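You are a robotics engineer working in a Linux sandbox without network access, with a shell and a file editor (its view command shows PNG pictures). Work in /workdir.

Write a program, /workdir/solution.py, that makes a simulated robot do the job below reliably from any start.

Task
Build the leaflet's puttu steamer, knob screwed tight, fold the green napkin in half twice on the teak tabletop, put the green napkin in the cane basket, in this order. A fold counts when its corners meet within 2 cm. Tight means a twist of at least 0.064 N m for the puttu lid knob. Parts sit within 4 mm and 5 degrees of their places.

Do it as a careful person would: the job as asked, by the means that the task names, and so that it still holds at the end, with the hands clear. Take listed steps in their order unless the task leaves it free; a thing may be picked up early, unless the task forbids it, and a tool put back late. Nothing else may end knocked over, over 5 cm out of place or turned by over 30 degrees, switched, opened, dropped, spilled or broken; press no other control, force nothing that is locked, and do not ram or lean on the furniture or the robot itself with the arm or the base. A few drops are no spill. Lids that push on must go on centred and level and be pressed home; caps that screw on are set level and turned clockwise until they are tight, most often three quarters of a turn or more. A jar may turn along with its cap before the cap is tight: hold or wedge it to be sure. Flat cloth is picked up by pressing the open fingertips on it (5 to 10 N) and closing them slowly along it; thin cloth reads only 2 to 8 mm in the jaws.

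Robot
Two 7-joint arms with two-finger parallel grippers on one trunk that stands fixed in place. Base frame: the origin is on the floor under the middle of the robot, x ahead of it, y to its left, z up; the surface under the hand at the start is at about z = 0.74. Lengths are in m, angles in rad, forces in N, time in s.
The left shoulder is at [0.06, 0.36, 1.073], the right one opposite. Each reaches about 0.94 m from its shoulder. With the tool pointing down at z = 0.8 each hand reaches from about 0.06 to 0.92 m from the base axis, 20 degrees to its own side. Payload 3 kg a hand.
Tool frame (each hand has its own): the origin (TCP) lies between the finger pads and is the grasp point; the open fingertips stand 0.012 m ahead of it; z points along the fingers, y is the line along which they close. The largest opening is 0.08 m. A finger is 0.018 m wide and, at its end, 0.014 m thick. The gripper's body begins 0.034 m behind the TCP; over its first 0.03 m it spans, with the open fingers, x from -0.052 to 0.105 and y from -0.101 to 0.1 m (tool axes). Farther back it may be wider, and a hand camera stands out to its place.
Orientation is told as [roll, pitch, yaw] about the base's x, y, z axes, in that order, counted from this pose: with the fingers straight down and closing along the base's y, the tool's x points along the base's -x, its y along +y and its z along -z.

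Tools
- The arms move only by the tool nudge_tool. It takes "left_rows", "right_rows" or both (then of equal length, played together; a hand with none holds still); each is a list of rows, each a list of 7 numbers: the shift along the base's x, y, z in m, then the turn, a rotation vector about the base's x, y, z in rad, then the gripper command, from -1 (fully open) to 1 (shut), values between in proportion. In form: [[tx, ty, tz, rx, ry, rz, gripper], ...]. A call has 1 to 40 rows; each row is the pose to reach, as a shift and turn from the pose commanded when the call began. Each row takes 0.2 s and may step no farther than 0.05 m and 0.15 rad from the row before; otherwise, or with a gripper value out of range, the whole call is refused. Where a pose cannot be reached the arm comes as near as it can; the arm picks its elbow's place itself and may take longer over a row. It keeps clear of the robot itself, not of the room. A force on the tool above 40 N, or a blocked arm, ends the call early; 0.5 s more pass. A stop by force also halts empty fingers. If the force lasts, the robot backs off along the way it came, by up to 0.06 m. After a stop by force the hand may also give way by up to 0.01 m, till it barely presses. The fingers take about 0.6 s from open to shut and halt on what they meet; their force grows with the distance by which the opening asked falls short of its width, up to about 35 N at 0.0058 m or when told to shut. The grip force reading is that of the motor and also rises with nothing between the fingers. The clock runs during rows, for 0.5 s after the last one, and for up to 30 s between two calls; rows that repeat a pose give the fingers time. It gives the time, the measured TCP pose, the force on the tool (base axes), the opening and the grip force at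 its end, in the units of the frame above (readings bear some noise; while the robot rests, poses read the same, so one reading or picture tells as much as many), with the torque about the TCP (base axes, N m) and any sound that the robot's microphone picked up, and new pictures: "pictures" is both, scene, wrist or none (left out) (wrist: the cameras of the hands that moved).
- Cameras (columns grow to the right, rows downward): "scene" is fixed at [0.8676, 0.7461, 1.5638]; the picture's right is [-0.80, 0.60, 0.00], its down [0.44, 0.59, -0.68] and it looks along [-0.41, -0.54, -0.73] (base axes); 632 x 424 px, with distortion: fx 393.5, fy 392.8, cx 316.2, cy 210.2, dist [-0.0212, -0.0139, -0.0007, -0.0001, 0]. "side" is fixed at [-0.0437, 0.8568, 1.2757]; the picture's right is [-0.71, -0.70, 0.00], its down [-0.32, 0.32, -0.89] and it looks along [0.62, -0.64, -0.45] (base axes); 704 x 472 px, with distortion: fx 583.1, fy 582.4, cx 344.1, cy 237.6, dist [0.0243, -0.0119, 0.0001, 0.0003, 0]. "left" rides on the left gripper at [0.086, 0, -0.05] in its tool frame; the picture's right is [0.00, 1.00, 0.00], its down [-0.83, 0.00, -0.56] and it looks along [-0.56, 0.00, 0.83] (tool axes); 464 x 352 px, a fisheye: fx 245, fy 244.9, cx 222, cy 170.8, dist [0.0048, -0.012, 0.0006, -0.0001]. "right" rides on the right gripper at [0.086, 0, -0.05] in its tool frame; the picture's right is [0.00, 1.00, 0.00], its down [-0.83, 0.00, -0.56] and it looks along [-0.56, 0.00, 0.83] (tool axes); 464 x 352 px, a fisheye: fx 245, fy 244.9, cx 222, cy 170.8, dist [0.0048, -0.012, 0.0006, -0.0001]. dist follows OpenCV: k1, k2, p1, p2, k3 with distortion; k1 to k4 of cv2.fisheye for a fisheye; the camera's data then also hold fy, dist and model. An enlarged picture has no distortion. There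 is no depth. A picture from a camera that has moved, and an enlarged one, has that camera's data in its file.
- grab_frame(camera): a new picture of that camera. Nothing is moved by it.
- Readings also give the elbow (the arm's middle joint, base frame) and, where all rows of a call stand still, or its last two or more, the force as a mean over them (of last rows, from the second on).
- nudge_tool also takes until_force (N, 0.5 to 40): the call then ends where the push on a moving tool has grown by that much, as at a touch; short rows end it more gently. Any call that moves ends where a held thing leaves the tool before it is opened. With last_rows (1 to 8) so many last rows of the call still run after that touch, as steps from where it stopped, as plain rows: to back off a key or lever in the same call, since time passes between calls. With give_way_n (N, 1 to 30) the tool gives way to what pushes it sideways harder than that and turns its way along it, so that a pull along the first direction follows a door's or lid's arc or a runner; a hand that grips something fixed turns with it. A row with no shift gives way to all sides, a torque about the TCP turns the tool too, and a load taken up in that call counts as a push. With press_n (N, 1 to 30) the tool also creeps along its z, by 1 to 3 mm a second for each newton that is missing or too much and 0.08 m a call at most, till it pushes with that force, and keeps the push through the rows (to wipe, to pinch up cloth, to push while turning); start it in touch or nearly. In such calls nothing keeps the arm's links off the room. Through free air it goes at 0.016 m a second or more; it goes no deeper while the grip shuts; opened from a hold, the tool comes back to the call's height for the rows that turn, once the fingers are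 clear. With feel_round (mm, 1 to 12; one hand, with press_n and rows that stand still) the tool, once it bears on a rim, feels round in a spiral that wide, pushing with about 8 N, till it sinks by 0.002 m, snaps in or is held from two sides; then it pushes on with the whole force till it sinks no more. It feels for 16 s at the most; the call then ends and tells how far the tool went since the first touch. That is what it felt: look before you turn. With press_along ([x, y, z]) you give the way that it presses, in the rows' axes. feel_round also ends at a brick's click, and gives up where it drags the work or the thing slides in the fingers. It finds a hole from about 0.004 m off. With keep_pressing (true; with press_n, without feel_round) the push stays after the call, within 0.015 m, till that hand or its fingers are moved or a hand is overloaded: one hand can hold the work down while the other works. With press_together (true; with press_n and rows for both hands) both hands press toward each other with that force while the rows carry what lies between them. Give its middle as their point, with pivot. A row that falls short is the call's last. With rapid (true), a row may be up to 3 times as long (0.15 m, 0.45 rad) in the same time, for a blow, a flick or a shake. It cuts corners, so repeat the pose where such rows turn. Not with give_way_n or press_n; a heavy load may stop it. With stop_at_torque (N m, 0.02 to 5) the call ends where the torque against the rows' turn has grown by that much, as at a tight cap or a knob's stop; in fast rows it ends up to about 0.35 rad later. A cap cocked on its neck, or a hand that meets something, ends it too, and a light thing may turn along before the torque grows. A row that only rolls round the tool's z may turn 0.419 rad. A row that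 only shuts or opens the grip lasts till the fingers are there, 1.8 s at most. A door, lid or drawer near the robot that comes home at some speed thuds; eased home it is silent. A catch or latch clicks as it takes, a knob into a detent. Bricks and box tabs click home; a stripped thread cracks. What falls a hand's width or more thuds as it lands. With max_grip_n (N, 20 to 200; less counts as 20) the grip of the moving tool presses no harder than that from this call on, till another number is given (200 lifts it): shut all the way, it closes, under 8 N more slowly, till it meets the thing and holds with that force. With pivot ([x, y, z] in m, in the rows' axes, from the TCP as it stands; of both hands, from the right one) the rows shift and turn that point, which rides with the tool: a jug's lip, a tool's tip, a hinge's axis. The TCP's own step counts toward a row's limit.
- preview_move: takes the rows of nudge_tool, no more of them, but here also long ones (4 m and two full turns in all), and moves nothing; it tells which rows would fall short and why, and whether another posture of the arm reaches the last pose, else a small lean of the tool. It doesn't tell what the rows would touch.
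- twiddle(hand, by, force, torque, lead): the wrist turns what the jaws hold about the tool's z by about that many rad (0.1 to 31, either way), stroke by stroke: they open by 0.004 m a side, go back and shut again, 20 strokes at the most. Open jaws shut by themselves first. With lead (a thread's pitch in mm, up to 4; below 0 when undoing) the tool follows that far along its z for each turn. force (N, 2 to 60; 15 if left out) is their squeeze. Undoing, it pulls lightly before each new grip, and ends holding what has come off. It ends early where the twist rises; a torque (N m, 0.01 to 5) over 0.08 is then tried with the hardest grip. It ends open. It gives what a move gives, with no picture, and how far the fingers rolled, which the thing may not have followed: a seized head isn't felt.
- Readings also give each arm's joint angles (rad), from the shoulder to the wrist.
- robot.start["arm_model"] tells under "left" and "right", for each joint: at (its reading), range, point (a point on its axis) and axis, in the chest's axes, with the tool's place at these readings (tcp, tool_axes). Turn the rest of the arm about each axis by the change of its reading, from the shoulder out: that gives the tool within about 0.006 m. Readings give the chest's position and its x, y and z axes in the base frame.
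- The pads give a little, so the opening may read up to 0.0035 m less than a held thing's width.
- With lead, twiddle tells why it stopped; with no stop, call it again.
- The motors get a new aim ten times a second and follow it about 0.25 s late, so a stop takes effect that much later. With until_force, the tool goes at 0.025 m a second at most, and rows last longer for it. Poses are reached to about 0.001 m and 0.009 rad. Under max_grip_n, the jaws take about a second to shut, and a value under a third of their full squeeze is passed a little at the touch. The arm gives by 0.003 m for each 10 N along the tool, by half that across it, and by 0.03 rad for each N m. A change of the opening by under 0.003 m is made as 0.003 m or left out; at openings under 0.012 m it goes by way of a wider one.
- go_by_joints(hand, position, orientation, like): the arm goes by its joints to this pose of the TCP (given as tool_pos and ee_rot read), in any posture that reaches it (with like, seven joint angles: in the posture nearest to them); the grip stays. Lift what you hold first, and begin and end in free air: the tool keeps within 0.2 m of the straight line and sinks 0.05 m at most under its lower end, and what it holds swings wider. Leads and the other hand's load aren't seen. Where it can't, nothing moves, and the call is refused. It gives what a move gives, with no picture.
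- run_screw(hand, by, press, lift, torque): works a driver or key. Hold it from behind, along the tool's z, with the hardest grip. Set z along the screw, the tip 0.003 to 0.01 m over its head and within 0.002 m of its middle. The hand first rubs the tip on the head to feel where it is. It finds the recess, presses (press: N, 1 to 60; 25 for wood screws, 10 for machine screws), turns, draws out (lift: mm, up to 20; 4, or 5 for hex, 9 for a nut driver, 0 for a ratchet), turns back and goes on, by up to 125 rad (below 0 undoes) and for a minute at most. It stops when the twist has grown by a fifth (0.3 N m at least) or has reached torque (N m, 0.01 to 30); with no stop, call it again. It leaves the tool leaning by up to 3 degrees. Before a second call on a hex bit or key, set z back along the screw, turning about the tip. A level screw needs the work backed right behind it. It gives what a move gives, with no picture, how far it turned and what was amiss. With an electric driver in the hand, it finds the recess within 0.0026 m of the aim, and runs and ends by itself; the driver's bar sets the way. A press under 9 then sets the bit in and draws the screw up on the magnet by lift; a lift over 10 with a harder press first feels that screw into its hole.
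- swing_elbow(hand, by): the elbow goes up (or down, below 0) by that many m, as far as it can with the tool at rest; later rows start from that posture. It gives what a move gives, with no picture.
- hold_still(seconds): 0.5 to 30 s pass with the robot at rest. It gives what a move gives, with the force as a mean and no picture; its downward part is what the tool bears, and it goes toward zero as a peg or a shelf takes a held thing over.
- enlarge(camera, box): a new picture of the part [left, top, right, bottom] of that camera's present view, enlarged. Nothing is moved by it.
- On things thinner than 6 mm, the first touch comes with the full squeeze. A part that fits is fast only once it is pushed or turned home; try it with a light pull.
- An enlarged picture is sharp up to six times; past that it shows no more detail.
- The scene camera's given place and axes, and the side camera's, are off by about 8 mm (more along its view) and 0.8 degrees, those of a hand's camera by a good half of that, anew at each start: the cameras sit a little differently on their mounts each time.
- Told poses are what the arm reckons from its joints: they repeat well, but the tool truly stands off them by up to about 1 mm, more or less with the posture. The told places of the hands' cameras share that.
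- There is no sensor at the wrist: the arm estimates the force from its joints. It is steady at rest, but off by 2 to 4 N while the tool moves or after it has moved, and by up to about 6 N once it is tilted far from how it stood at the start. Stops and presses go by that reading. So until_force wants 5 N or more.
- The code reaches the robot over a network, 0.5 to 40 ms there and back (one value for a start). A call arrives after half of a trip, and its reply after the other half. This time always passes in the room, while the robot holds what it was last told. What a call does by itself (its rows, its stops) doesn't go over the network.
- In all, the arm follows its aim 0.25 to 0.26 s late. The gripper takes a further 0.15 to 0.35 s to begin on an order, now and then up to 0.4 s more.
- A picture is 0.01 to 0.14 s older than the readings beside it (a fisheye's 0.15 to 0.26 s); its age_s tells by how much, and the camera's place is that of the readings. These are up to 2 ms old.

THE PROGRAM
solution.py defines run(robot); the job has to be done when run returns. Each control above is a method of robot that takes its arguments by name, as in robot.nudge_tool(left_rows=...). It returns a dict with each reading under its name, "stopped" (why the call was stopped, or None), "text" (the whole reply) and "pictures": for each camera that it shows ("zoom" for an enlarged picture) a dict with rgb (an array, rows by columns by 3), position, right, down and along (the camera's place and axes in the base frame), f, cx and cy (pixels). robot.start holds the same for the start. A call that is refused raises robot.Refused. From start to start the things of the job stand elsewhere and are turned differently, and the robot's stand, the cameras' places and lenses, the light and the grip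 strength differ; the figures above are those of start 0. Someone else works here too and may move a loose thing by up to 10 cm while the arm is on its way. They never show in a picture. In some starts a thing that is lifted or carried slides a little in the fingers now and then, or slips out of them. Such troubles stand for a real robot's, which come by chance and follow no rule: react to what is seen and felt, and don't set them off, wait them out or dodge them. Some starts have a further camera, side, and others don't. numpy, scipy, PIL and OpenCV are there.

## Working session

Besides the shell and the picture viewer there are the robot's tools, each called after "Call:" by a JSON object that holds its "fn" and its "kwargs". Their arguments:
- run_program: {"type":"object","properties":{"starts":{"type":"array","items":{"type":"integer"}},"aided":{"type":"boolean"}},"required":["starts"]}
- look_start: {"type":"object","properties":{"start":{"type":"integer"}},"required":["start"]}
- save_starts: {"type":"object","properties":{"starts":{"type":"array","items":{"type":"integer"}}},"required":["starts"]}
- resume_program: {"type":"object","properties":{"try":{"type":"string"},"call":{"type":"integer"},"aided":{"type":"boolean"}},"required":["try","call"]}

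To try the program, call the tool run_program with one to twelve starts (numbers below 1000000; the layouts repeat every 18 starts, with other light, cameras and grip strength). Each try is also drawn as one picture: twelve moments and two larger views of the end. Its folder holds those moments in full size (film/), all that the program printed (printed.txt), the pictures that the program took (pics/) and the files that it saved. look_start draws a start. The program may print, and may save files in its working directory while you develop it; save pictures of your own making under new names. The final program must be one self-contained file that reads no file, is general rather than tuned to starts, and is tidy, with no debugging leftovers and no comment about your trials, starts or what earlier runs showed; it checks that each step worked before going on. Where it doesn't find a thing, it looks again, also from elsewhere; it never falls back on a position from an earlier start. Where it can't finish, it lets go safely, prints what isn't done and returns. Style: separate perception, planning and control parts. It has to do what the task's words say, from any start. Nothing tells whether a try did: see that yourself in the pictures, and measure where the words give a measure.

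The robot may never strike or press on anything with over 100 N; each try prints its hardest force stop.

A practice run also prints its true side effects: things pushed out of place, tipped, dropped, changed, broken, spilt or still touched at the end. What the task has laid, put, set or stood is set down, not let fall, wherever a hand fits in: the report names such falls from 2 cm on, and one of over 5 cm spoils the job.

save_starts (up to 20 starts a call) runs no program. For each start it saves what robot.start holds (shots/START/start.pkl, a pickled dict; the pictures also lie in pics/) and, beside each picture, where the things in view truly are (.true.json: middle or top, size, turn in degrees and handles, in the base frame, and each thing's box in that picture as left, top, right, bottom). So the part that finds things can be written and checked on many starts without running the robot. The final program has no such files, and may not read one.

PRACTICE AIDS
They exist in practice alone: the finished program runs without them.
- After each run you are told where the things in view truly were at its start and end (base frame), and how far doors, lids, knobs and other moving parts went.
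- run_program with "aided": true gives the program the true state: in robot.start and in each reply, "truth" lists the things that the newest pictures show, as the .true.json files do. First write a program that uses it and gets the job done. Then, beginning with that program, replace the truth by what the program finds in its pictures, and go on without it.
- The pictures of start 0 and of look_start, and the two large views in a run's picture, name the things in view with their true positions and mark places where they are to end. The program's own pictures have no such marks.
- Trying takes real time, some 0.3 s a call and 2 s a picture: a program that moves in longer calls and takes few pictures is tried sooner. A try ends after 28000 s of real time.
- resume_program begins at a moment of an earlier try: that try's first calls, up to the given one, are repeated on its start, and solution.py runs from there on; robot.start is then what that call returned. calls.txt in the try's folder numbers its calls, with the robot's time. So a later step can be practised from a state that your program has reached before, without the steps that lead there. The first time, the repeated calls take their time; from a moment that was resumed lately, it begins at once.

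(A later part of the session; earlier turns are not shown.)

Call:
{"fn": "run_program", "kwargs": {"starts": [144,145,146,147,148,152,153,154,156,157,160,161], "aided": true}}

```text
start 144: the program ran to its end; ended at 270 s after 148 calls; force stops 0; side effects: none; picture: runs/046_start144/film.png
truly, at the start (base frame, m): puttu pot middle [0.541, 0.308, 0.799], turned -25.0 degrees; steam nozzle middle [0.374, 0.277, 0.772], turned 92.0 degrees; sieve disc middle [0.659, 0.395, 0.764], turned 101.0 degrees; puttu cup lid middle [0.564, 0.476, 0.77], turned -167.0 degrees; puttu cup middle [0.405, 0.494, 0.781], turned 59.0 degrees; puttu lid knob middle [0.397, 0.352, 0.759], turned -100.0 degrees; green napkin middle [0.493, -0.022, 0.764], its own corners [[0.524, -0.028, 0.741], [0.47, 0.064, 0.741], [0.427, 0.028, 0.757], [0.575, -0.16, 0.754]], 18% lying open; teak tabletop top [0.685, 0.003, 0.74], turned -90.0 degrees; cane basket top [0.485, -0.308, 0.745], turned -98.0 degrees; yellow prep board middle [0.497, 0.361, 0.745], turned -88.0 degrees; cane basket middle [0.485, -0.308, 0.757], turned -98.0 degrees; puttu steamer leaflet middle [0.845, 0.402, 0.873], turned -75.0 degrees
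truly, at the end (base frame, m): puttu pot middle [0.545, 0.69, 0.789], turned -25.0 degrees; steam nozzle middle [0.374, 0.277, 0.772], turned 92.0 degrees; sieve disc middle [0.659, 0.395, 0.764], turned 101.0 degrees; puttu cup lid middle [0.564, 0.476, 0.77], turned -167.0 degrees; puttu cup middle [0.406, 0.494, 0.781], turned 59.0 degrees; puttu lid knob middle [0.397, 0.352, 0.759], turned -100.0 degrees; green napkin middle [0.609, 0.003, 0.745], its own corners [[0.507, 0.01, 0.741], [0.499, 0.028, 0.741], [0.484, 0.026, 0.741], [0.49, -0.028, 0.741]], 28% lying open; teak tabletop top [0.685, 0.003, 0.74], turned -90.0 degrees; cane basket top [0.485, -0.308, 0.745], turned -98.0 degrees; cane basket middle [0.485, -0.308, 0.757], turned -98.0 degrees
The napkin does not lie neatly folded, so it is spread again.

start 145: the program ran to its end; ended at 273 s after 161 calls; force stops 0; side effects: none; picture: runs/046_start145/film.png
truly, at the start (base frame, m): puttu pot middle [0.554, 0.429, 0.799], turned -33.0 degrees; steam nozzle middle [0.418, 0.459, 0.772], turned 89.0 degrees; sieve disc middle [0.722, 0.517, 0.761], turned 92.0 degrees; puttu cup lid middle [0.609, 0.65, 0.77], turned -153.0 degrees; puttu cup middle [0.465, 0.613, 0.781], turned 179.0 degrees; puttu lid knob middle [0.409, 0.549, 0.759], turned 89.0 degrees; green napkin middle [0.589, 0.264, 0.764], its own corners [[0.602, 0.25, 0.742], [0.609, 0.36, 0.741], [0.546, 0.336, 0.743], [0.598, 0.119, 0.747]], 18% lying open; teak tabletop top [0.735, 0.203, 0.74], turned -90.0 degrees; cane basket top [0.511, -0.165, 0.745], turned -77.0 degrees; cane basket middle [0.511, -0.165, 0.757], turned -77.0 degrees; yellow prep board middle [0.544, 0.537, 0.745],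 turned -91.0 degrees
truly, at the end (base frame, m): puttu pot middle [0.442, 0.844, 0.789], turned -26.0 degrees; steam nozzle middle [0.418, 0.459, 0.772], turned 89.0 degrees; sieve disc middle [0.722, 0.517, 0.761], turned 92.0 degrees; puttu cup lid middle [0.609, 0.65, 0.77], turned -153.0 degrees; puttu cup middle [0.465, 0.613, 0.781], turned 179.0 degrees; puttu lid knob middle [0.409, 0.549, 0.759], turned 89.0 degrees; green napkin middle [0.517, -0.161, 0.751], its own corners [[0.442, -0.079, 0.746], [0.418, -0.09, 0.748], [0.405, -0.108, 0.746], [0.445, -0.109, 0.747]], 25% lying open; teak tabletop top [0.735, 0.203, 0.74], turned -90.0 degrees; cane basket top [0.511, -0.165, 0.745], turned -77.0 degrees; cane basket middle [0.511, -0.165, 0.757], turned -77.0 degrees

start 146: the program ran to its end; ended at 452 s after 171 calls; force stops 0; side effects: none; picture: runs/046_start146/film.png
truly, at the start (base frame, m): puttu pot middle [0.541, 0.332, 0.799], turned -93.0 degrees; steam nozzle middle [0.411, 0.259, 0.77], turned -131.0 degrees; sieve disc middle [0.663, 0.271, 0.764], turned -3.0 degrees; puttu cup lid middle [0.65, 0.476, 0.77], turned -144.0 degrees; puttu cup middle [0.468, 0.471, 0.781], turned 177.0 degrees; puttu lid knob middle [0.695, 0.349, 0.759], turned 121.0 degrees; green napkin middle [0.605, 0.083, 0.763], its own corners [[0.636, 0.076, 0.74], [0.596, 0.179, 0.741], [0.554, 0.149, 0.754], [0.68, -0.015, 0.743]], 20% lying open; teak tabletop top [0.735, 0.053, 0.74], turned -90.0 degrees; cane basket top [0.551, -0.253, 0.745], turned -101.0 degrees; cane basket middle [0.551, -0.253, 0.757], turned -101.0 degrees; yellow prep board middle [0.544, 0.392, 0.745], turned -93.0 degrees
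truly, at the end (base frame, m): puttu pot middle [0.56, 0.722, 0.789], turned -92.0 degrees; steam nozzle middle [0.411, 0.259, 0.77], turned -131.0 degrees; sieve disc middle [0.663, 0.271, 0.764], turned -3.0 degrees; puttu cup lid middle [0.65, 0.476, 0.77], turned -144.0 degrees; puttu cup middle [0.468, 0.471, 0.781], turned 177.0 degrees; puttu lid knob middle [0.695, 0.349, 0.759], turned 121.0 degrees; green napkin middle [0.62, 0.007, 0.747], its own corners [[0.827, -0.111, 0.745], [0.591, 0.028, 0.74], [0.421, 0.13, 0.745], [0.586, 0.006, 0.741]], 45% lying open; teak tabletop top [0.735, 0.053, 0.74], turned -90.0 degrees; cane basket top [0.551, -0.253, 0.745], turned -101.0 degrees; cane basket middle [0.551, -0.253, 0.757], turned -101.0 degrees

start 147: the program ran to its end; ended at 326 s after 176 calls; force stops 1, the hardest at 40 N; side effects: none; picture: runs/046_start147/film.png
truly, at the start (base frame, m): puttu pot middle [0.482, 0.341, 0.799], turned -89.0 degrees; steam nozzle middle [0.348, 0.291, 0.772], turned -76.0 degrees; sieve disc middle [0.623, 0.361, 0.764], turned 5.0 degrees; puttu cup lid middle [0.543, 0.541, 0.768], turned 137.0 degrees; puttu cup middle [0.367, 0.497, 0.781], turned 173.0 degrees; puttu lid knob middle [0.387, 0.388, 0.759], turned 102.0 degrees; green napkin middle [0.569, 0.015, 0.762], its own corners [[0.592, 0.004, 0.741], [0.597, 0.109, 0.741], [0.552, 0.096, 0.742], [0.497, -0.103, 0.741]], 22% lying open; teak tabletop top [0.685, 0.053, 0.74], turned -90.0 degrees; cane basket top [0.53, -0.283, 0.745], turned -84.0 degrees; yellow prep board middle [0.481, 0.401, 0.745], turned -89.0 degrees; cane basket middle [0.53, -0.283, 0.757], turned -84.0 degrees
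truly, at the end (base frame, m): puttu pot middle [0.392, 0.731, 0.789], turned -89.0 degrees; steam nozzle middle [0.348, 0.291, 0.772], turned -76.0 degrees; sieve disc middle [0.623, 0.361, 0.764], turned 5.0 degrees; puttu cup lid middle [0.543, 0.541, 0.768], turned 137.0 degrees; puttu cup middle [0.367, 0.497, 0.781], turned 173.0 degrees; puttu lid knob middle [0.387, 0.388, 0.759], turned 102.0 degrees; green napkin middle [0.563, 0.069, 0.75], its own corners [[0.556, -0.084, 0.741], [0.51, 0.186, 0.741], [0.463, 0.165, 0.741], [0.518, -0.066, 0.741]], 27% lying open; teak tabletop top [0.685, 0.053, 0.74], turned -90.0 degrees; cane basket top [0.53, -0.283, 0.745], turned -84.0 degrees; cane basket middle [0.53, -0.283, 0.757], turned -84.0 degrees
the hands could not follow their way
The napkin does not lie neatly folded, so it is spread again.

start 148: the program ran to its end; ended at 488 s after 255 calls; force stops 0; side effects: none; picture: runs/046_start148/film.png
truly, at the start (base frame, m): puttu pot middle [0.436, 0.377, 0.799], turned -89.0 degrees; steam nozzle middle [0.293, 0.362, 0.772], turned -133.0 degrees; sieve disc middle [0.595, 0.319, 0.764], turned 137.0 degrees; puttu cup lid middle [0.579, 0.486, 0.77], turned -108.0 degrees; puttu cup middle [0.361, 0.574, 0.781], turned 54.0 degrees; puttu lid knob middle [0.3, 0.446, 0.759], turned 91.0 degrees; green napkin middle [0.431, 0.057, 0.762], its own corners [[0.456, 0.057, 0.741], [0.423, 0.158, 0.741], [0.382, 0.112, 0.771], [0.447, -0.089, 0.741]], 23% lying open; teak tabletop top [0.635, 0.103, 0.74], turned -90.0 degrees; cane basket top [0.417, -0.27, 0.745], turned -77.0 degrees; yellow prep board middle [0.435, 0.437, 0.745], turned -89.0 degrees; cane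 basket middle [0.417, -0.27, 0.757], turned -77.0 degrees
truly, at the end (base frame, m): puttu pot middle [0.519, 0.767, 0.789], turned -90.0 degrees; steam nozzle middle [0.293, 0.362, 0.772], turned -132.0 degrees; sieve disc middle [0.595, 0.319, 0.764], turned 138.0 degrees; puttu cup lid middle [0.579, 0.486, 0.77], turned -108.0 degrees; puttu cup middle [0.361, 0.574, 0.781], turned 55.0 degrees; puttu lid knob middle [0.3, 0.446, 0.759], turned 91.0 degrees; green napkin middle [0.414, -0.274, 0.748], its own corners [[0.32, -0.193, 0.746], [0.303, -0.21, 0.746], [0.308, -0.236, 0.747], [0.321, -0.225, 0.756]], 28% lying open; teak tabletop top [0.635, 0.103, 0.74], turned -90.0 degrees; cane basket top [0.417, -0.27, 0.745], turned -77.0 degrees; cane basket middle [0.417, -0.27, 0.757], turned -77.0 degrees
the hands could not follow their way
The napkin does not lie neatly folded, so it is spread again.

start 152: the program ran to its end; ended at 388 s after 158 calls; force stops 0; side effects: none; picture: runs/046_start152/film.png
truly, at the start (base frame, m): puttu pot middle [0.538, 0.408, 0.799], turned 170.0 degrees; steam nozzle middle [0.406, 0.358, 0.77], turned -65.0 degrees; sieve disc middle [0.698, 0.371, 0.764], turned -85.0 degrees; puttu cup lid middle [0.601, 0.603, 0.77], turned 164.0 degrees; puttu cup middle [0.447, 0.68, 0.764], turned 42.0 degrees; puttu lid knob middle [0.757, 0.572, 0.749], turned 129.0 degrees; green napkin middle [0.622, 0.184, 0.762], its own corners [[0.646, 0.171, 0.741], [0.645, 0.279, 0.741], [0.574, 0.255, 0.759], [0.611, 0.044, 0.741]], 21% lying open; teak tabletop top [0.735, 0.153, 0.74], turned -90.0 degrees; cane basket top [0.519, -0.169, 0.745], turned -86.0 degrees; cane basket middle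 [0.519, -0.169, 0.757], turned -86.0 degrees; yellow prep board middle [0.535, 0.496, 0.745], turned -91.0 degrees
truly, at the end (base frame, m): puttu pot middle [0.44, 0.827, 0.789], turned 170.0 degrees; steam nozzle middle [0.406, 0.358, 0.77], turned -65.0 degrees; sieve disc middle [0.698, 0.371, 0.764], turned -85.0 degrees; puttu cup lid middle [0.601, 0.603, 0.77], turned 164.0 degrees; puttu cup middle [0.447, 0.68, 0.764], turned 42.0 degrees; puttu lid knob middle [0.757, 0.572, 0.749], turned 129.0 degrees; green napkin middle [0.657, 0.134, 0.751], its own corners [[0.564, 0.192, 0.745], [0.822, 0.203, 0.741], [0.645, 0.093, 0.741], [0.448, 0.161, 0.744]], 43% lying open; teak tabletop top [0.735, 0.153, 0.74], turned -90.0 degrees; cane basket top [0.519, -0.169, 0.745], turned -86.0 degrees; cane basket middle [0.519, -0.169, 0.757], turned -86.0 degrees

start 153: the program ran to its end; ended at 408 s after 207 calls; force stops 0; side effects: none; picture: runs/046_start153/film.png
truly, at the start (base frame, m): puttu pot middle [0.572, 0.367, 0.799], turned 49.0 degrees; steam nozzle middle [0.427, 0.366, 0.772], turned 94.0 degrees; sieve disc middle [0.71, 0.441, 0.764], turned 108.0 degrees; puttu cup lid middle [0.626, 0.565, 0.77], turned -162.0 degrees; puttu cup middle [0.486, 0.523, 0.781], turned -176.0 degrees; puttu lid knob middle [0.378, 0.434, 0.759], turned -135.0 degrees; green napkin middle [0.516, 0.07, 0.76], its own corners [[0.542, 0.069, 0.741], [0.519, 0.167, 0.741], [0.463, 0.122, 0.759], [0.549, -0.071, 0.741]], 21% lying open; teak tabletop top [0.735, 0.103, 0.74], turned -90.0 degrees; cane basket top [0.532, -0.24, 0.745], turned -88.0 degrees; yellow prep board middle [0.546, 0.455, 0.745], turned -86.0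 degrees; cane basket middle [0.532, -0.24, 0.757], turned -88.0 degrees
truly, at the end (base frame, m): puttu pot middle [0.441, 0.784, 0.789], turned 45.0 degrees; steam nozzle middle [0.427, 0.366, 0.772], turned 94.0 degrees; sieve disc middle [0.71, 0.441, 0.764], turned 108.0 degrees; puttu cup lid middle [0.626, 0.565, 0.77], turned -162.0 degrees; puttu cup middle [0.486, 0.523, 0.781], turned -176.0 degrees; puttu lid knob middle [0.378, 0.434, 0.759], turned -135.0 degrees; green napkin middle [0.509, 0.062, 0.744], its own corners [[0.389, 0.092, 0.742], [0.406, 0.123, 0.751], [0.425, 0.139, 0.741], [0.41, 0.124, 0.741]], 27% lying open; teak tabletop top [0.735, 0.103, 0.74], turned -90.0 degrees; cane basket top [0.532, -0.24, 0.745], turned -88.0 degrees; cane basket middle [0.532, -0.24, 0.757], turned -88.0 degrees
the hands could not follow their way
The napkin does not lie neatly folded, so it is spread again.

start 154: the program ran to its end; ended at 343 s after 173 calls; force stops 0; side effects: none; picture: runs/046_start154/film.png
truly, at the start (base frame, m): puttu pot middle [0.513, 0.425, 0.797], turned 69.0 degrees; steam nozzle middle [0.353, 0.476, 0.772], turned 92.0 degrees; sieve disc middle [0.64, 0.482, 0.764], turned 108.0 degrees; puttu cup lid middle [0.557, 0.639, 0.77], turned 67.0 degrees; puttu cup middle [0.414, 0.642, 0.781], turned -179.0 degrees; puttu lid knob middle [0.36, 0.577, 0.759], turned 91.0 degrees; green napkin middle [0.558, 0.179, 0.764], its own corners [[0.585, 0.186, 0.74], [0.536, 0.279, 0.741], [0.504, 0.239, 0.763], [0.581, 0.06, 0.749]], 18% lying open; teak tabletop top [0.685, 0.203, 0.74], turned -90.0 degrees; cane basket top [0.444, -0.136, 0.745], turned -98.0 degrees; cane basket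 middle [0.444, -0.136, 0.757], turned -98.0 degrees; yellow prep board middle [0.495, 0.568, 0.745], turned -89.0 degrees
truly, at the end (base frame, m): puttu pot middle [0.388, 0.868, 0.789], turned 71.0 degrees; steam nozzle middle [0.353, 0.475, 0.772], turned 92.0 degrees; sieve disc middle [0.64, 0.482, 0.764], turned 108.0 degrees; puttu cup lid middle [0.557, 0.639, 0.77], turned 67.0 degrees; puttu cup middle [0.414, 0.642, 0.781], turned -179.0 degrees; puttu lid knob middle [0.36, 0.576, 0.759], turned 91.0 degrees; green napkin middle [0.63, 0.126, 0.745], its own corners [[0.51, 0.162, 0.741], [0.535, 0.18, 0.741], [0.544, 0.193, 0.741], [0.519, 0.181, 0.741]], 26% lying open; teak tabletop top [0.685, 0.203, 0.74], turned -90.0 degrees; cane basket top [0.444, -0.136, 0.745], turned -98.0 degrees; cane basket middle [0.444, -0.136, 0.757], turned -98.0 degrees
The napkin does not lie neatly folded, so it is spread again.

start 156: the program ran to its end; ended at 440 s after 228 calls; force stops 0; side effects: none; picture: runs/046_start156/film.png
truly, at the start (base frame, m): puttu pot middle [0.471, 0.278, 0.799], turned 174.0 degrees; steam nozzle middle [0.28, 0.29, 0.772], turned -165.0 degrees; sieve disc middle [0.613, 0.264, 0.761], turned -156.0 degrees; puttu cup lid middle [0.592, 0.365, 0.77], turned -89.0 degrees; puttu cup middle [0.4, 0.495, 0.781], turned -113.0 degrees; puttu lid knob middle [0.264, 0.491, 0.754], turned 38.0 degrees; green napkin middle [0.526, 0.031, 0.764], its own corners [[0.553, 0.036, 0.741], [0.48, 0.116, 0.745], [0.478, 0.103, 0.751], [0.563, -0.118, 0.741]], 23% lying open; teak tabletop top [0.635, 0.053, 0.74], turned -90.0 degrees; cane basket top [0.431, -0.327, 0.745], turned -90.0 degrees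; yellow prep board middle [0.445, 0.402, 0.745], turned -90.0 degrees; puttu steamer leaflet middle [0.805, 0.445, 0.873], turned -81.0 degrees; cane basket middle [0.431, -0.327, 0.757], turned -90.0 degrees
truly, at the end (base frame, m): puttu pot middle [0.502, 0.732, 0.789], turned 174.0 degrees; steam nozzle middle [0.28, 0.29, 0.772], turned -165.0 degrees; sieve disc middle [0.613, 0.264, 0.761], turned -156.0 degrees; puttu cup lid middle [0.592, 0.365, 0.77], turned -89.0 degrees; puttu cup middle [0.4, 0.495, 0.781], turned -113.0 degrees; puttu lid knob middle [0.264, 0.491, 0.754], turned 38.0 degrees; green napkin middle [0.437, -0.333, 0.752], its own corners [[0.34, -0.296, 0.747], [0.385, -0.283, 0.746], [0.34, -0.236, 0.746], [0.359, -0.267, 0.746]], 27% lying open; teak tabletop top [0.635, 0.053, 0.74], turned -90.0 degrees; cane basket top [0.431, -0.327, 0.745], turned -90.0 degrees; cane basket middle [0.431, -0.327, 0.757], turned -90.0 degrees
the hands could not follow their way
The napkin does not lie neatly folded, so it is spread again.

start 157: the program ran to its end; ended at 390 s after 172 calls; force stops 0; side effects: none; picture: runs/046_start157/film.png
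truly, at the start (base frame, m): puttu pot middle [0.502, 0.342, 0.799], turned 16.0 degrees; steam nozzle middle [0.346, 0.318, 0.772], turned -47.0 degrees; sieve disc middle [0.624, 0.39, 0.764], turned -156.0 degrees; puttu cup lid middle [0.618, 0.549, 0.77], turned -38.0 degrees; puttu cup middle [0.325, 0.561, 0.781], turned 98.0 degrees; puttu lid knob middle [0.395, 0.593, 0.752], turned 5.0 degrees; green napkin middle [0.551, 0.118, 0.766], its own corners [[0.583, 0.115, 0.741], [0.551, 0.223, 0.741], [0.504, 0.175, 0.768], [0.573, -0.034, 0.746]], 19% lying open; teak tabletop top [0.685, 0.103, 0.74], turned -90.0 degrees; cane basket top [0.469, -0.217, 0.745], turned -103.0 degrees; yellow prep board middle [0.496, 0.442, 0.745], turned -88.0 degrees; cane basket middle [0.469, -0.217, 0.757], turned -103.0 degrees
truly, at the end (base frame, m): puttu pot middle [0.512, 0.773, 0.789], turned 17.0 degrees; steam nozzle middle [0.346, 0.318, 0.772], turned -47.0 degrees; sieve disc middle [0.624, 0.39, 0.764], turned -156.0 degrees; puttu cup lid middle [0.618, 0.549, 0.77], turned -38.0 degrees; puttu cup middle [0.325, 0.561, 0.781], turned 98.0 degrees; puttu lid knob middle [0.395, 0.593, 0.752], turned 5.0 degrees; green napkin middle [0.574, 0.137, 0.742], its own corners [[0.686, -0.084, 0.741], [0.791, 0.242, 0.741], [0.465, 0.356, 0.754], [0.384, 0.046, 0.741]], 94% lying open; teak tabletop top [0.685, 0.103, 0.74], turned -90.0 degrees; cane basket top [0.469, -0.217, 0.745], turned -103.0 degrees; cane basket middle [0.469, -0.217, 0.757], turned -103.0 degrees
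the hands could not follow their way
a hand did not get to its place (out of reach)

start 160: the program ran to its end; ended at 277 s after 148 calls; force stops 0; side effects: none; picture: runs/046_start160/film.png
truly, at the start (base frame, m): puttu pot middle [0.469, 0.363, 0.799], turned 178.0 degrees; steam nozzle middle [0.336, 0.349, 0.772], turned -133.0 degrees; sieve disc middle [0.649, 0.443, 0.764], turned 110.0 degrees; puttu cup lid middle [0.576, 0.571, 0.77], turned 149.0 degrees; puttu cup middle [0.404, 0.566, 0.781], turned -74.0 degrees; puttu lid knob middle [0.32, 0.468, 0.759], turned -145.0 degrees; green napkin middle [0.502, 0.125, 0.765], its own corners [[0.527, 0.111, 0.741], [0.502, 0.224, 0.741], [0.442, 0.183, 0.774], [0.534, -0.044, 0.743]], 21% lying open; teak tabletop top [0.685, 0.103, 0.74], turned -90.0 degrees; cane basket top [0.502, -0.266, 0.745], turned -87.0 degrees; yellow prep board middle [0.489, 0.456, 0.745], turned -87.0 degrees; cane basket middle [0.502, -0.266, 0.757], turned -87.0 degrees
truly, at the end (base frame, m): puttu pot middle [0.502, 0.789, 0.789], turned 179.0 degrees; steam nozzle middle [0.336, 0.349, 0.772], turned -133.0 degrees; sieve disc middle [0.649, 0.443, 0.764], turned 110.0 degrees; puttu cup lid middle [0.576, 0.571, 0.77], turned 149.0 degrees; puttu cup middle [0.404, 0.567, 0.781], turned -74.0 degrees; puttu lid knob middle [0.32, 0.468, 0.759], turned -145.0 degrees; green napkin middle [0.514, 0.101, 0.746], its own corners [[0.447, 0.044, 0.741], [0.44, 0.047, 0.747], [0.401, 0.027, 0.756], [0.411, 0.03, 0.745]], 26% lying open; teak tabletop top [0.685, 0.103, 0.74], turned -90.0 degrees; cane basket top [0.502, -0.266, 0.745], turned -87.0 degrees; cane basket middle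 [0.502, -0.266, 0.757], turned -87.0 degrees
The napkin does not lie neatly folded, so it is spread again.

start 161: the program ran to its end; ended at 363 s after 193 calls; force stops 3, the hardest at 40 N; side effects: none; picture: runs/046_start161/film.png
truly, at the start (base frame, m): puttu pot middle [0.486, 0.387, 0.799], turned 114.0 degrees; steam nozzle middle [0.317, 0.36, 0.769], turned 177.0 degrees; sieve disc middle [0.602, 0.468, 0.764], turned 158.0 degrees; puttu cup lid middle [0.555, 0.597, 0.77], turned 130.0 degrees; puttu cup middle [0.392, 0.681, 0.764], turned 27.0 degrees; puttu lid knob middle [0.281, 0.462, 0.759], turned -101.0 degrees; green napkin middle [0.512, 0.13, 0.758], its own corners [[0.518, 0.119, 0.744], [0.53, 0.22, 0.741], [0.464, 0.174, 0.745], [0.554, -0.022, 0.741]], 26% lying open; teak tabletop top [0.635, 0.153, 0.74], turned -90.0 degrees; cane basket top [0.415, -0.217, 0.745], turned -89.0 degrees; yellow prep board middle [0.445, 0.502, 0.745], turned -90.0 degrees; cane basket middle [0.415, -0.217, 0.757], turned -89.0 degrees
truly, at the end (base frame, m): puttu pot middle [0.337, 0.831, 0.789], turned 114.0 degrees; steam nozzle middle [0.317, 0.36, 0.769], turned 177.0 degrees; sieve disc middle [0.602, 0.468, 0.764], turned 158.0 degrees; puttu cup lid middle [0.555, 0.597, 0.77], turned 130.0 degrees; puttu cup middle [0.392, 0.681, 0.764], turned 27.0 degrees; puttu lid knob middle [0.281, 0.462, 0.759], turned -101.0 degrees; green napkin middle [0.566, 0.08, 0.75], its own corners [[0.587, 0.16, 0.741], [0.516, 0.16, 0.741], [0.508, 0.15, 0.741], [0.545, 0.153, 0.741]], 16% lying open; teak tabletop top [0.635, 0.153, 0.74], turned -90.0 degrees; cane basket top [0.415, -0.217, 0.745],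 turned -89.0 degrees; cane basket middle [0.415, -0.217, 0.757], turned -89.0 degrees
the hands could not follow their way
The napkin does not lie neatly folded, so it is spread again.
```

```bash
cd /workdir && ls && wc -l src/*.py
```

```text
__pycache__
dev
pics
runs
shots
solution.py
src
start0
tmp
   127 src/00_geometry.py
   122 src/10_camera.py
   146 src/20_shapes.py
    90 src/22_fit.py
   277 src/24_room.py
   177 src/30_napkin.py
    57 src/40_kinematics.py
   184 src/42_clearance.py
   192 src/44_grasps.py
   377 src/46_lays.py
   105 src/60_rig.py
   139 src/62_pilot.py
   281 src/64_steamer.py
   178 src/66_cloth.py
  2452 total
```

```bash
cd /workdir && cat src/66_cloth.py
```

```text
# ---------------------------------------------------------------------------
# Control: the napkin
# ---------------------------------------------------------------------------

PINCH_FORCE, TAUT_FORCE = 7, 5
LEAST_CLOTH, MOST_CLOTH = 0.0008, 0.006
PARTING = 0.024
MOST_MOVES = 14


class Folder:
    """Spreads the napkin, folds it and puts it in the basket.

    Every move hangs the cloth from pinches and lays it down again. A fold is made by hanging it from the ends
    of the fold's line, so that the halves hang level and no corner has to be touched.
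    """

    def __init__(self, pilot):
        self.pilot, self.rig, self.room = pilot, pilot.rig, pilot.room
        self.folds, self.last_fold, self.shunned = 0, None, []

    def see(self, points):
        self.view = self.pilot.look(points, 0.07, (0.52, 0.46, 0.58), (1.5, 1.35, 1.2))
        napkin = Napkin(Plan(self.view, points.min(axis=0) - 0.09, points.max(axis=0) + 0.09, TABLE + 0.002), self.room.front)
        self.room.napkin = napkin.outline[::10]
        return napkin

    def look(self):
        """The napkin as it lies now, sought where it was last known to be and then over the whole table."""
        sightings = itertools.chain([self.room.napkin], map(rough_napkin, self.pilot.overviews()))
        for points in filter(len, sightings):
            with contextlib.suppress(StepFailed):
                for _ in range(2):
                    napkin = self.see(points)
                    if napkin.whole:
                        return napkin
                    points = self.room.napkin
        raise StepFailed("the napkin cannot be seen whole")

    def find_basket(self):
        room = self.room
        room.basket = find_basket(self.pilot.look(room.basket @ (BASKET.corners * (1.3, 1.3, 1)), 0.08, (0.52, 0.46, 0.58), (1.5, 1.35, 1.2, 1.05)))

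    def approach(self, picks, opening):
        """Bring the open hands just over their pinches; two hands come in from their own sides."""
        rig, space = self.rig, self.pilot.space()
        if len(picks) == 1:
            self.pilot.park(other(*picks))
        for hand, pick in picks.items():
            aside = (vec(0, 0.06 if hand == "left" else -0.06, 0) + 0.05 * level(pick.R[:, 0])) * (len(picks) - 1)
            options = [space.lifted(hand, pick.shifted(aside * share), height) for share in (1, 0.5, 0) for height in (0.9, 0.98, 0.85)]
            self.pilot.travel(hand, options[np.argmax(space.ease(hand, options, FULL_OPENING)[0].clip(None, 0.5))])
        rig.opening.update({hand: opening for hand in picks})
        rig.glide({hand: [pick.raised(0.06)] for hand, pick in picks.items()})

    def work_jaws(self, hands, openings, ahead, **options):
        """Take the fingers through the openings; the hands follow along ahead, so that the trailing fingers stay in place."""
        rig = self.rig
        rig.play({hand: [(rig.pose(hand).shifted(ahead * (opening - rig.opening[hand]) / 2), opening) for opening in openings] for hand in hands},
                 go_on=True, **options)

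    def pinch(self, carry):
        """Press the fingertips on the cloth and close them."""
        rig, hang, picks = self.rig, carry.hang, carry.picks
        rig.glide({hand: [pick.raised(0.004)] for hand, pick in picks.items()}, speed=0.12)
        rig.jaws(picks, *[hang.opening] * 4, press_n=PINCH_FORCE)
        openings = np.linspace(hang.opening, 0.014, int(hang.opening / 0.009) + 3 * hang.pinned)[1:]
        self.work_jaws(picks, [*openings, 0.0, 0.0], hang.edge.R[:, 0] * hang.pinned, press_n=PINCH_FORCE)
        for _ in range(3):
            if max(map(rig.width, picks)) > MOST_CLOTH:
                rig.jaws(picks, 0.0, 0.0)
        if not self.holding(picks):
            raise StepFailed("a pinch came up empty")

    def holding(self, hands):
        return all(self.rig.width(hand) > LEAST_CLOTH for hand in hands)

    def draw_taut(self, carry):
        """Part the hands till the held edge pulls; gives the span at which it is straight but not strained."""
        rig = self.rig
        tops = {hand: path[:1] for hand, path in carry.descent(carry.widest_span()).items()}
        pulled = rig.follow(tops, speed=0.02, until_force=TAUT_FORCE)["stopped"]
        return max(carry.hang.span, norm(rig.pose("left").p - rig.pose("right").p) - 0.015 * bool(pulled))

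    def let_go(self, hands, ahead):
        """Open the fingers and lift them off."""
        rig = self.rig
        self.work_jaws(hands, (0.014, PARTING, PARTING), ahead)
        rig.follow({hand: [rig.pose(hand).raised(0.05)] for hand in hands}, speed=0.1)
        rig.opening.update({hand: FULL_OPENING for hand in hands})
        rig.follow({hand: [rig.pose(hand).shifted(0.04 * level(rig.pose(hand).R[:, 0]) + UP * 0.08)] for hand in hands})

    def miss(self, paths, stop):
        return max(norm(path[stop].p - self.rig.pose(hand).p) for hand, path in paths.items())

    def put_back(self, trail):
        """Take the hands back down the trail that they came by, from the nearest of its stops."""
        nearest = min(range(len(next(iter(trail.values())))), key=lambda stop: self.miss(trail, stop))
        self.rig.follow({hand: path[max(0, nearest - 1)::-1] for hand, path in trail.items()}, speed=0.12, go_on=True)

    def carry_out(self, carry):
        """Take the napkin up and lay it down as planned; if that fails, it is set down and let go."""
        rig, hang, hands, hoist = self.rig, carry.hang, list(carry.sides), carry.hoist
        ahead = np.zeros(3)
        self.approach(carry.picks, hang.opening)
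        try:
            self.pinch(carry)
            rig.follow(hoist, speed=0.16, rest=4, go_on=True)
            descent = carry.descent(self.draw_taut(carry) if hang.slack and self.holding(hands) and self.miss(hoist, -1) < 0.01 else hang.span)
            rig.follow(descent, speed=0.12, rest=1, go_on=True)
            if self.miss(descent, -1) > 0.02:
                self.put_back({hand: [carry.picks[hand].raised(0.015), *hoist[hand], *descent[hand]] for hand in hands})
                raise StepFailed("the hands could not follow their way")
            self.room.napkin, ahead = carry.lay.end @ hang.footprint, carry.lay.end.R[:, 0]
            if not self.holding(hands):
                raise StepFailed("the napkin slipped out of the fingers")
        finally:
            self.let_go(hands, ahead)

    def relay(self, carry):
        """Lay the napkin out anew; the next hang has to be another one than this."""
        if carry is None:
            self.shunned = []
            raise StepFailed("the hands have no room to take the napkin")
        self.shunned.append(carry.hang)
        self.carry_out(carry)
        self.shunned = [replace(carry.hang, edge=carry.lay.end)]

    def improve(self, napkin):
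        """One move on a napkin that is not folded: spread it, open its corners or, once it is flat, fold it."""
        space, carry = self.pilot.space(), None
        if napkin.is_folded(0):
            sheet = Sheet(napkin)
            carry = None if sheet.faults.any() else plan_first_fold(space, sheet)
            if carry:
                self.carry_out(carry)
                self.folds, self.shunned = 1, []
                return
            carry = plan_smoothing(space, sheet, self.shunned)
        self.relay(carry or plan_spreading(space, napkin, self.shunned))

    def advance(self):
        """Look at the napkin and make the next move; tells whether it lies folded in the basket."""
        napkin = self.look()
        if self.folds and not napkin.is_folded(self.folds):
            print("The napkin does not lie neatly folded, so it is spread again.")
            self.folds = 0
        if self.folds == 0:
            self.improve(napkin)
        elif self.folds == 1:
            carry = plan_second_fold(self.pilot.space(), napkin)
            if carry is None:
                self.folds = 0
                raise StepFailed("the hands have no room for the second fold")
            self.carry_out(carry)
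            self.folds, self.last_fold = 2, carry.lay.end
        else:
            self.find_basket()
            if self.room.in_basket(napkin.outline).all():
                return True
            carry = plan_stowing(self.pilot.space(), napkin, self.last_fold)
            if carry is None:
                self.folds = 0
                raise StepFailed("the hands have no room to put the napkin in the basket")
            self.carry_out(carry)
            self.last_fold = carry.lay.end
        return False

    def fold_and_stow(self):
        for _ in range(MOST_MOVES):
            try:
                if self.advance():
                    return
            except StepFailed as trouble:
                print(f"Handling the napkin: {trouble}.")
        raise StepFailed("the napkin did not come to lie folded in the basket")
```

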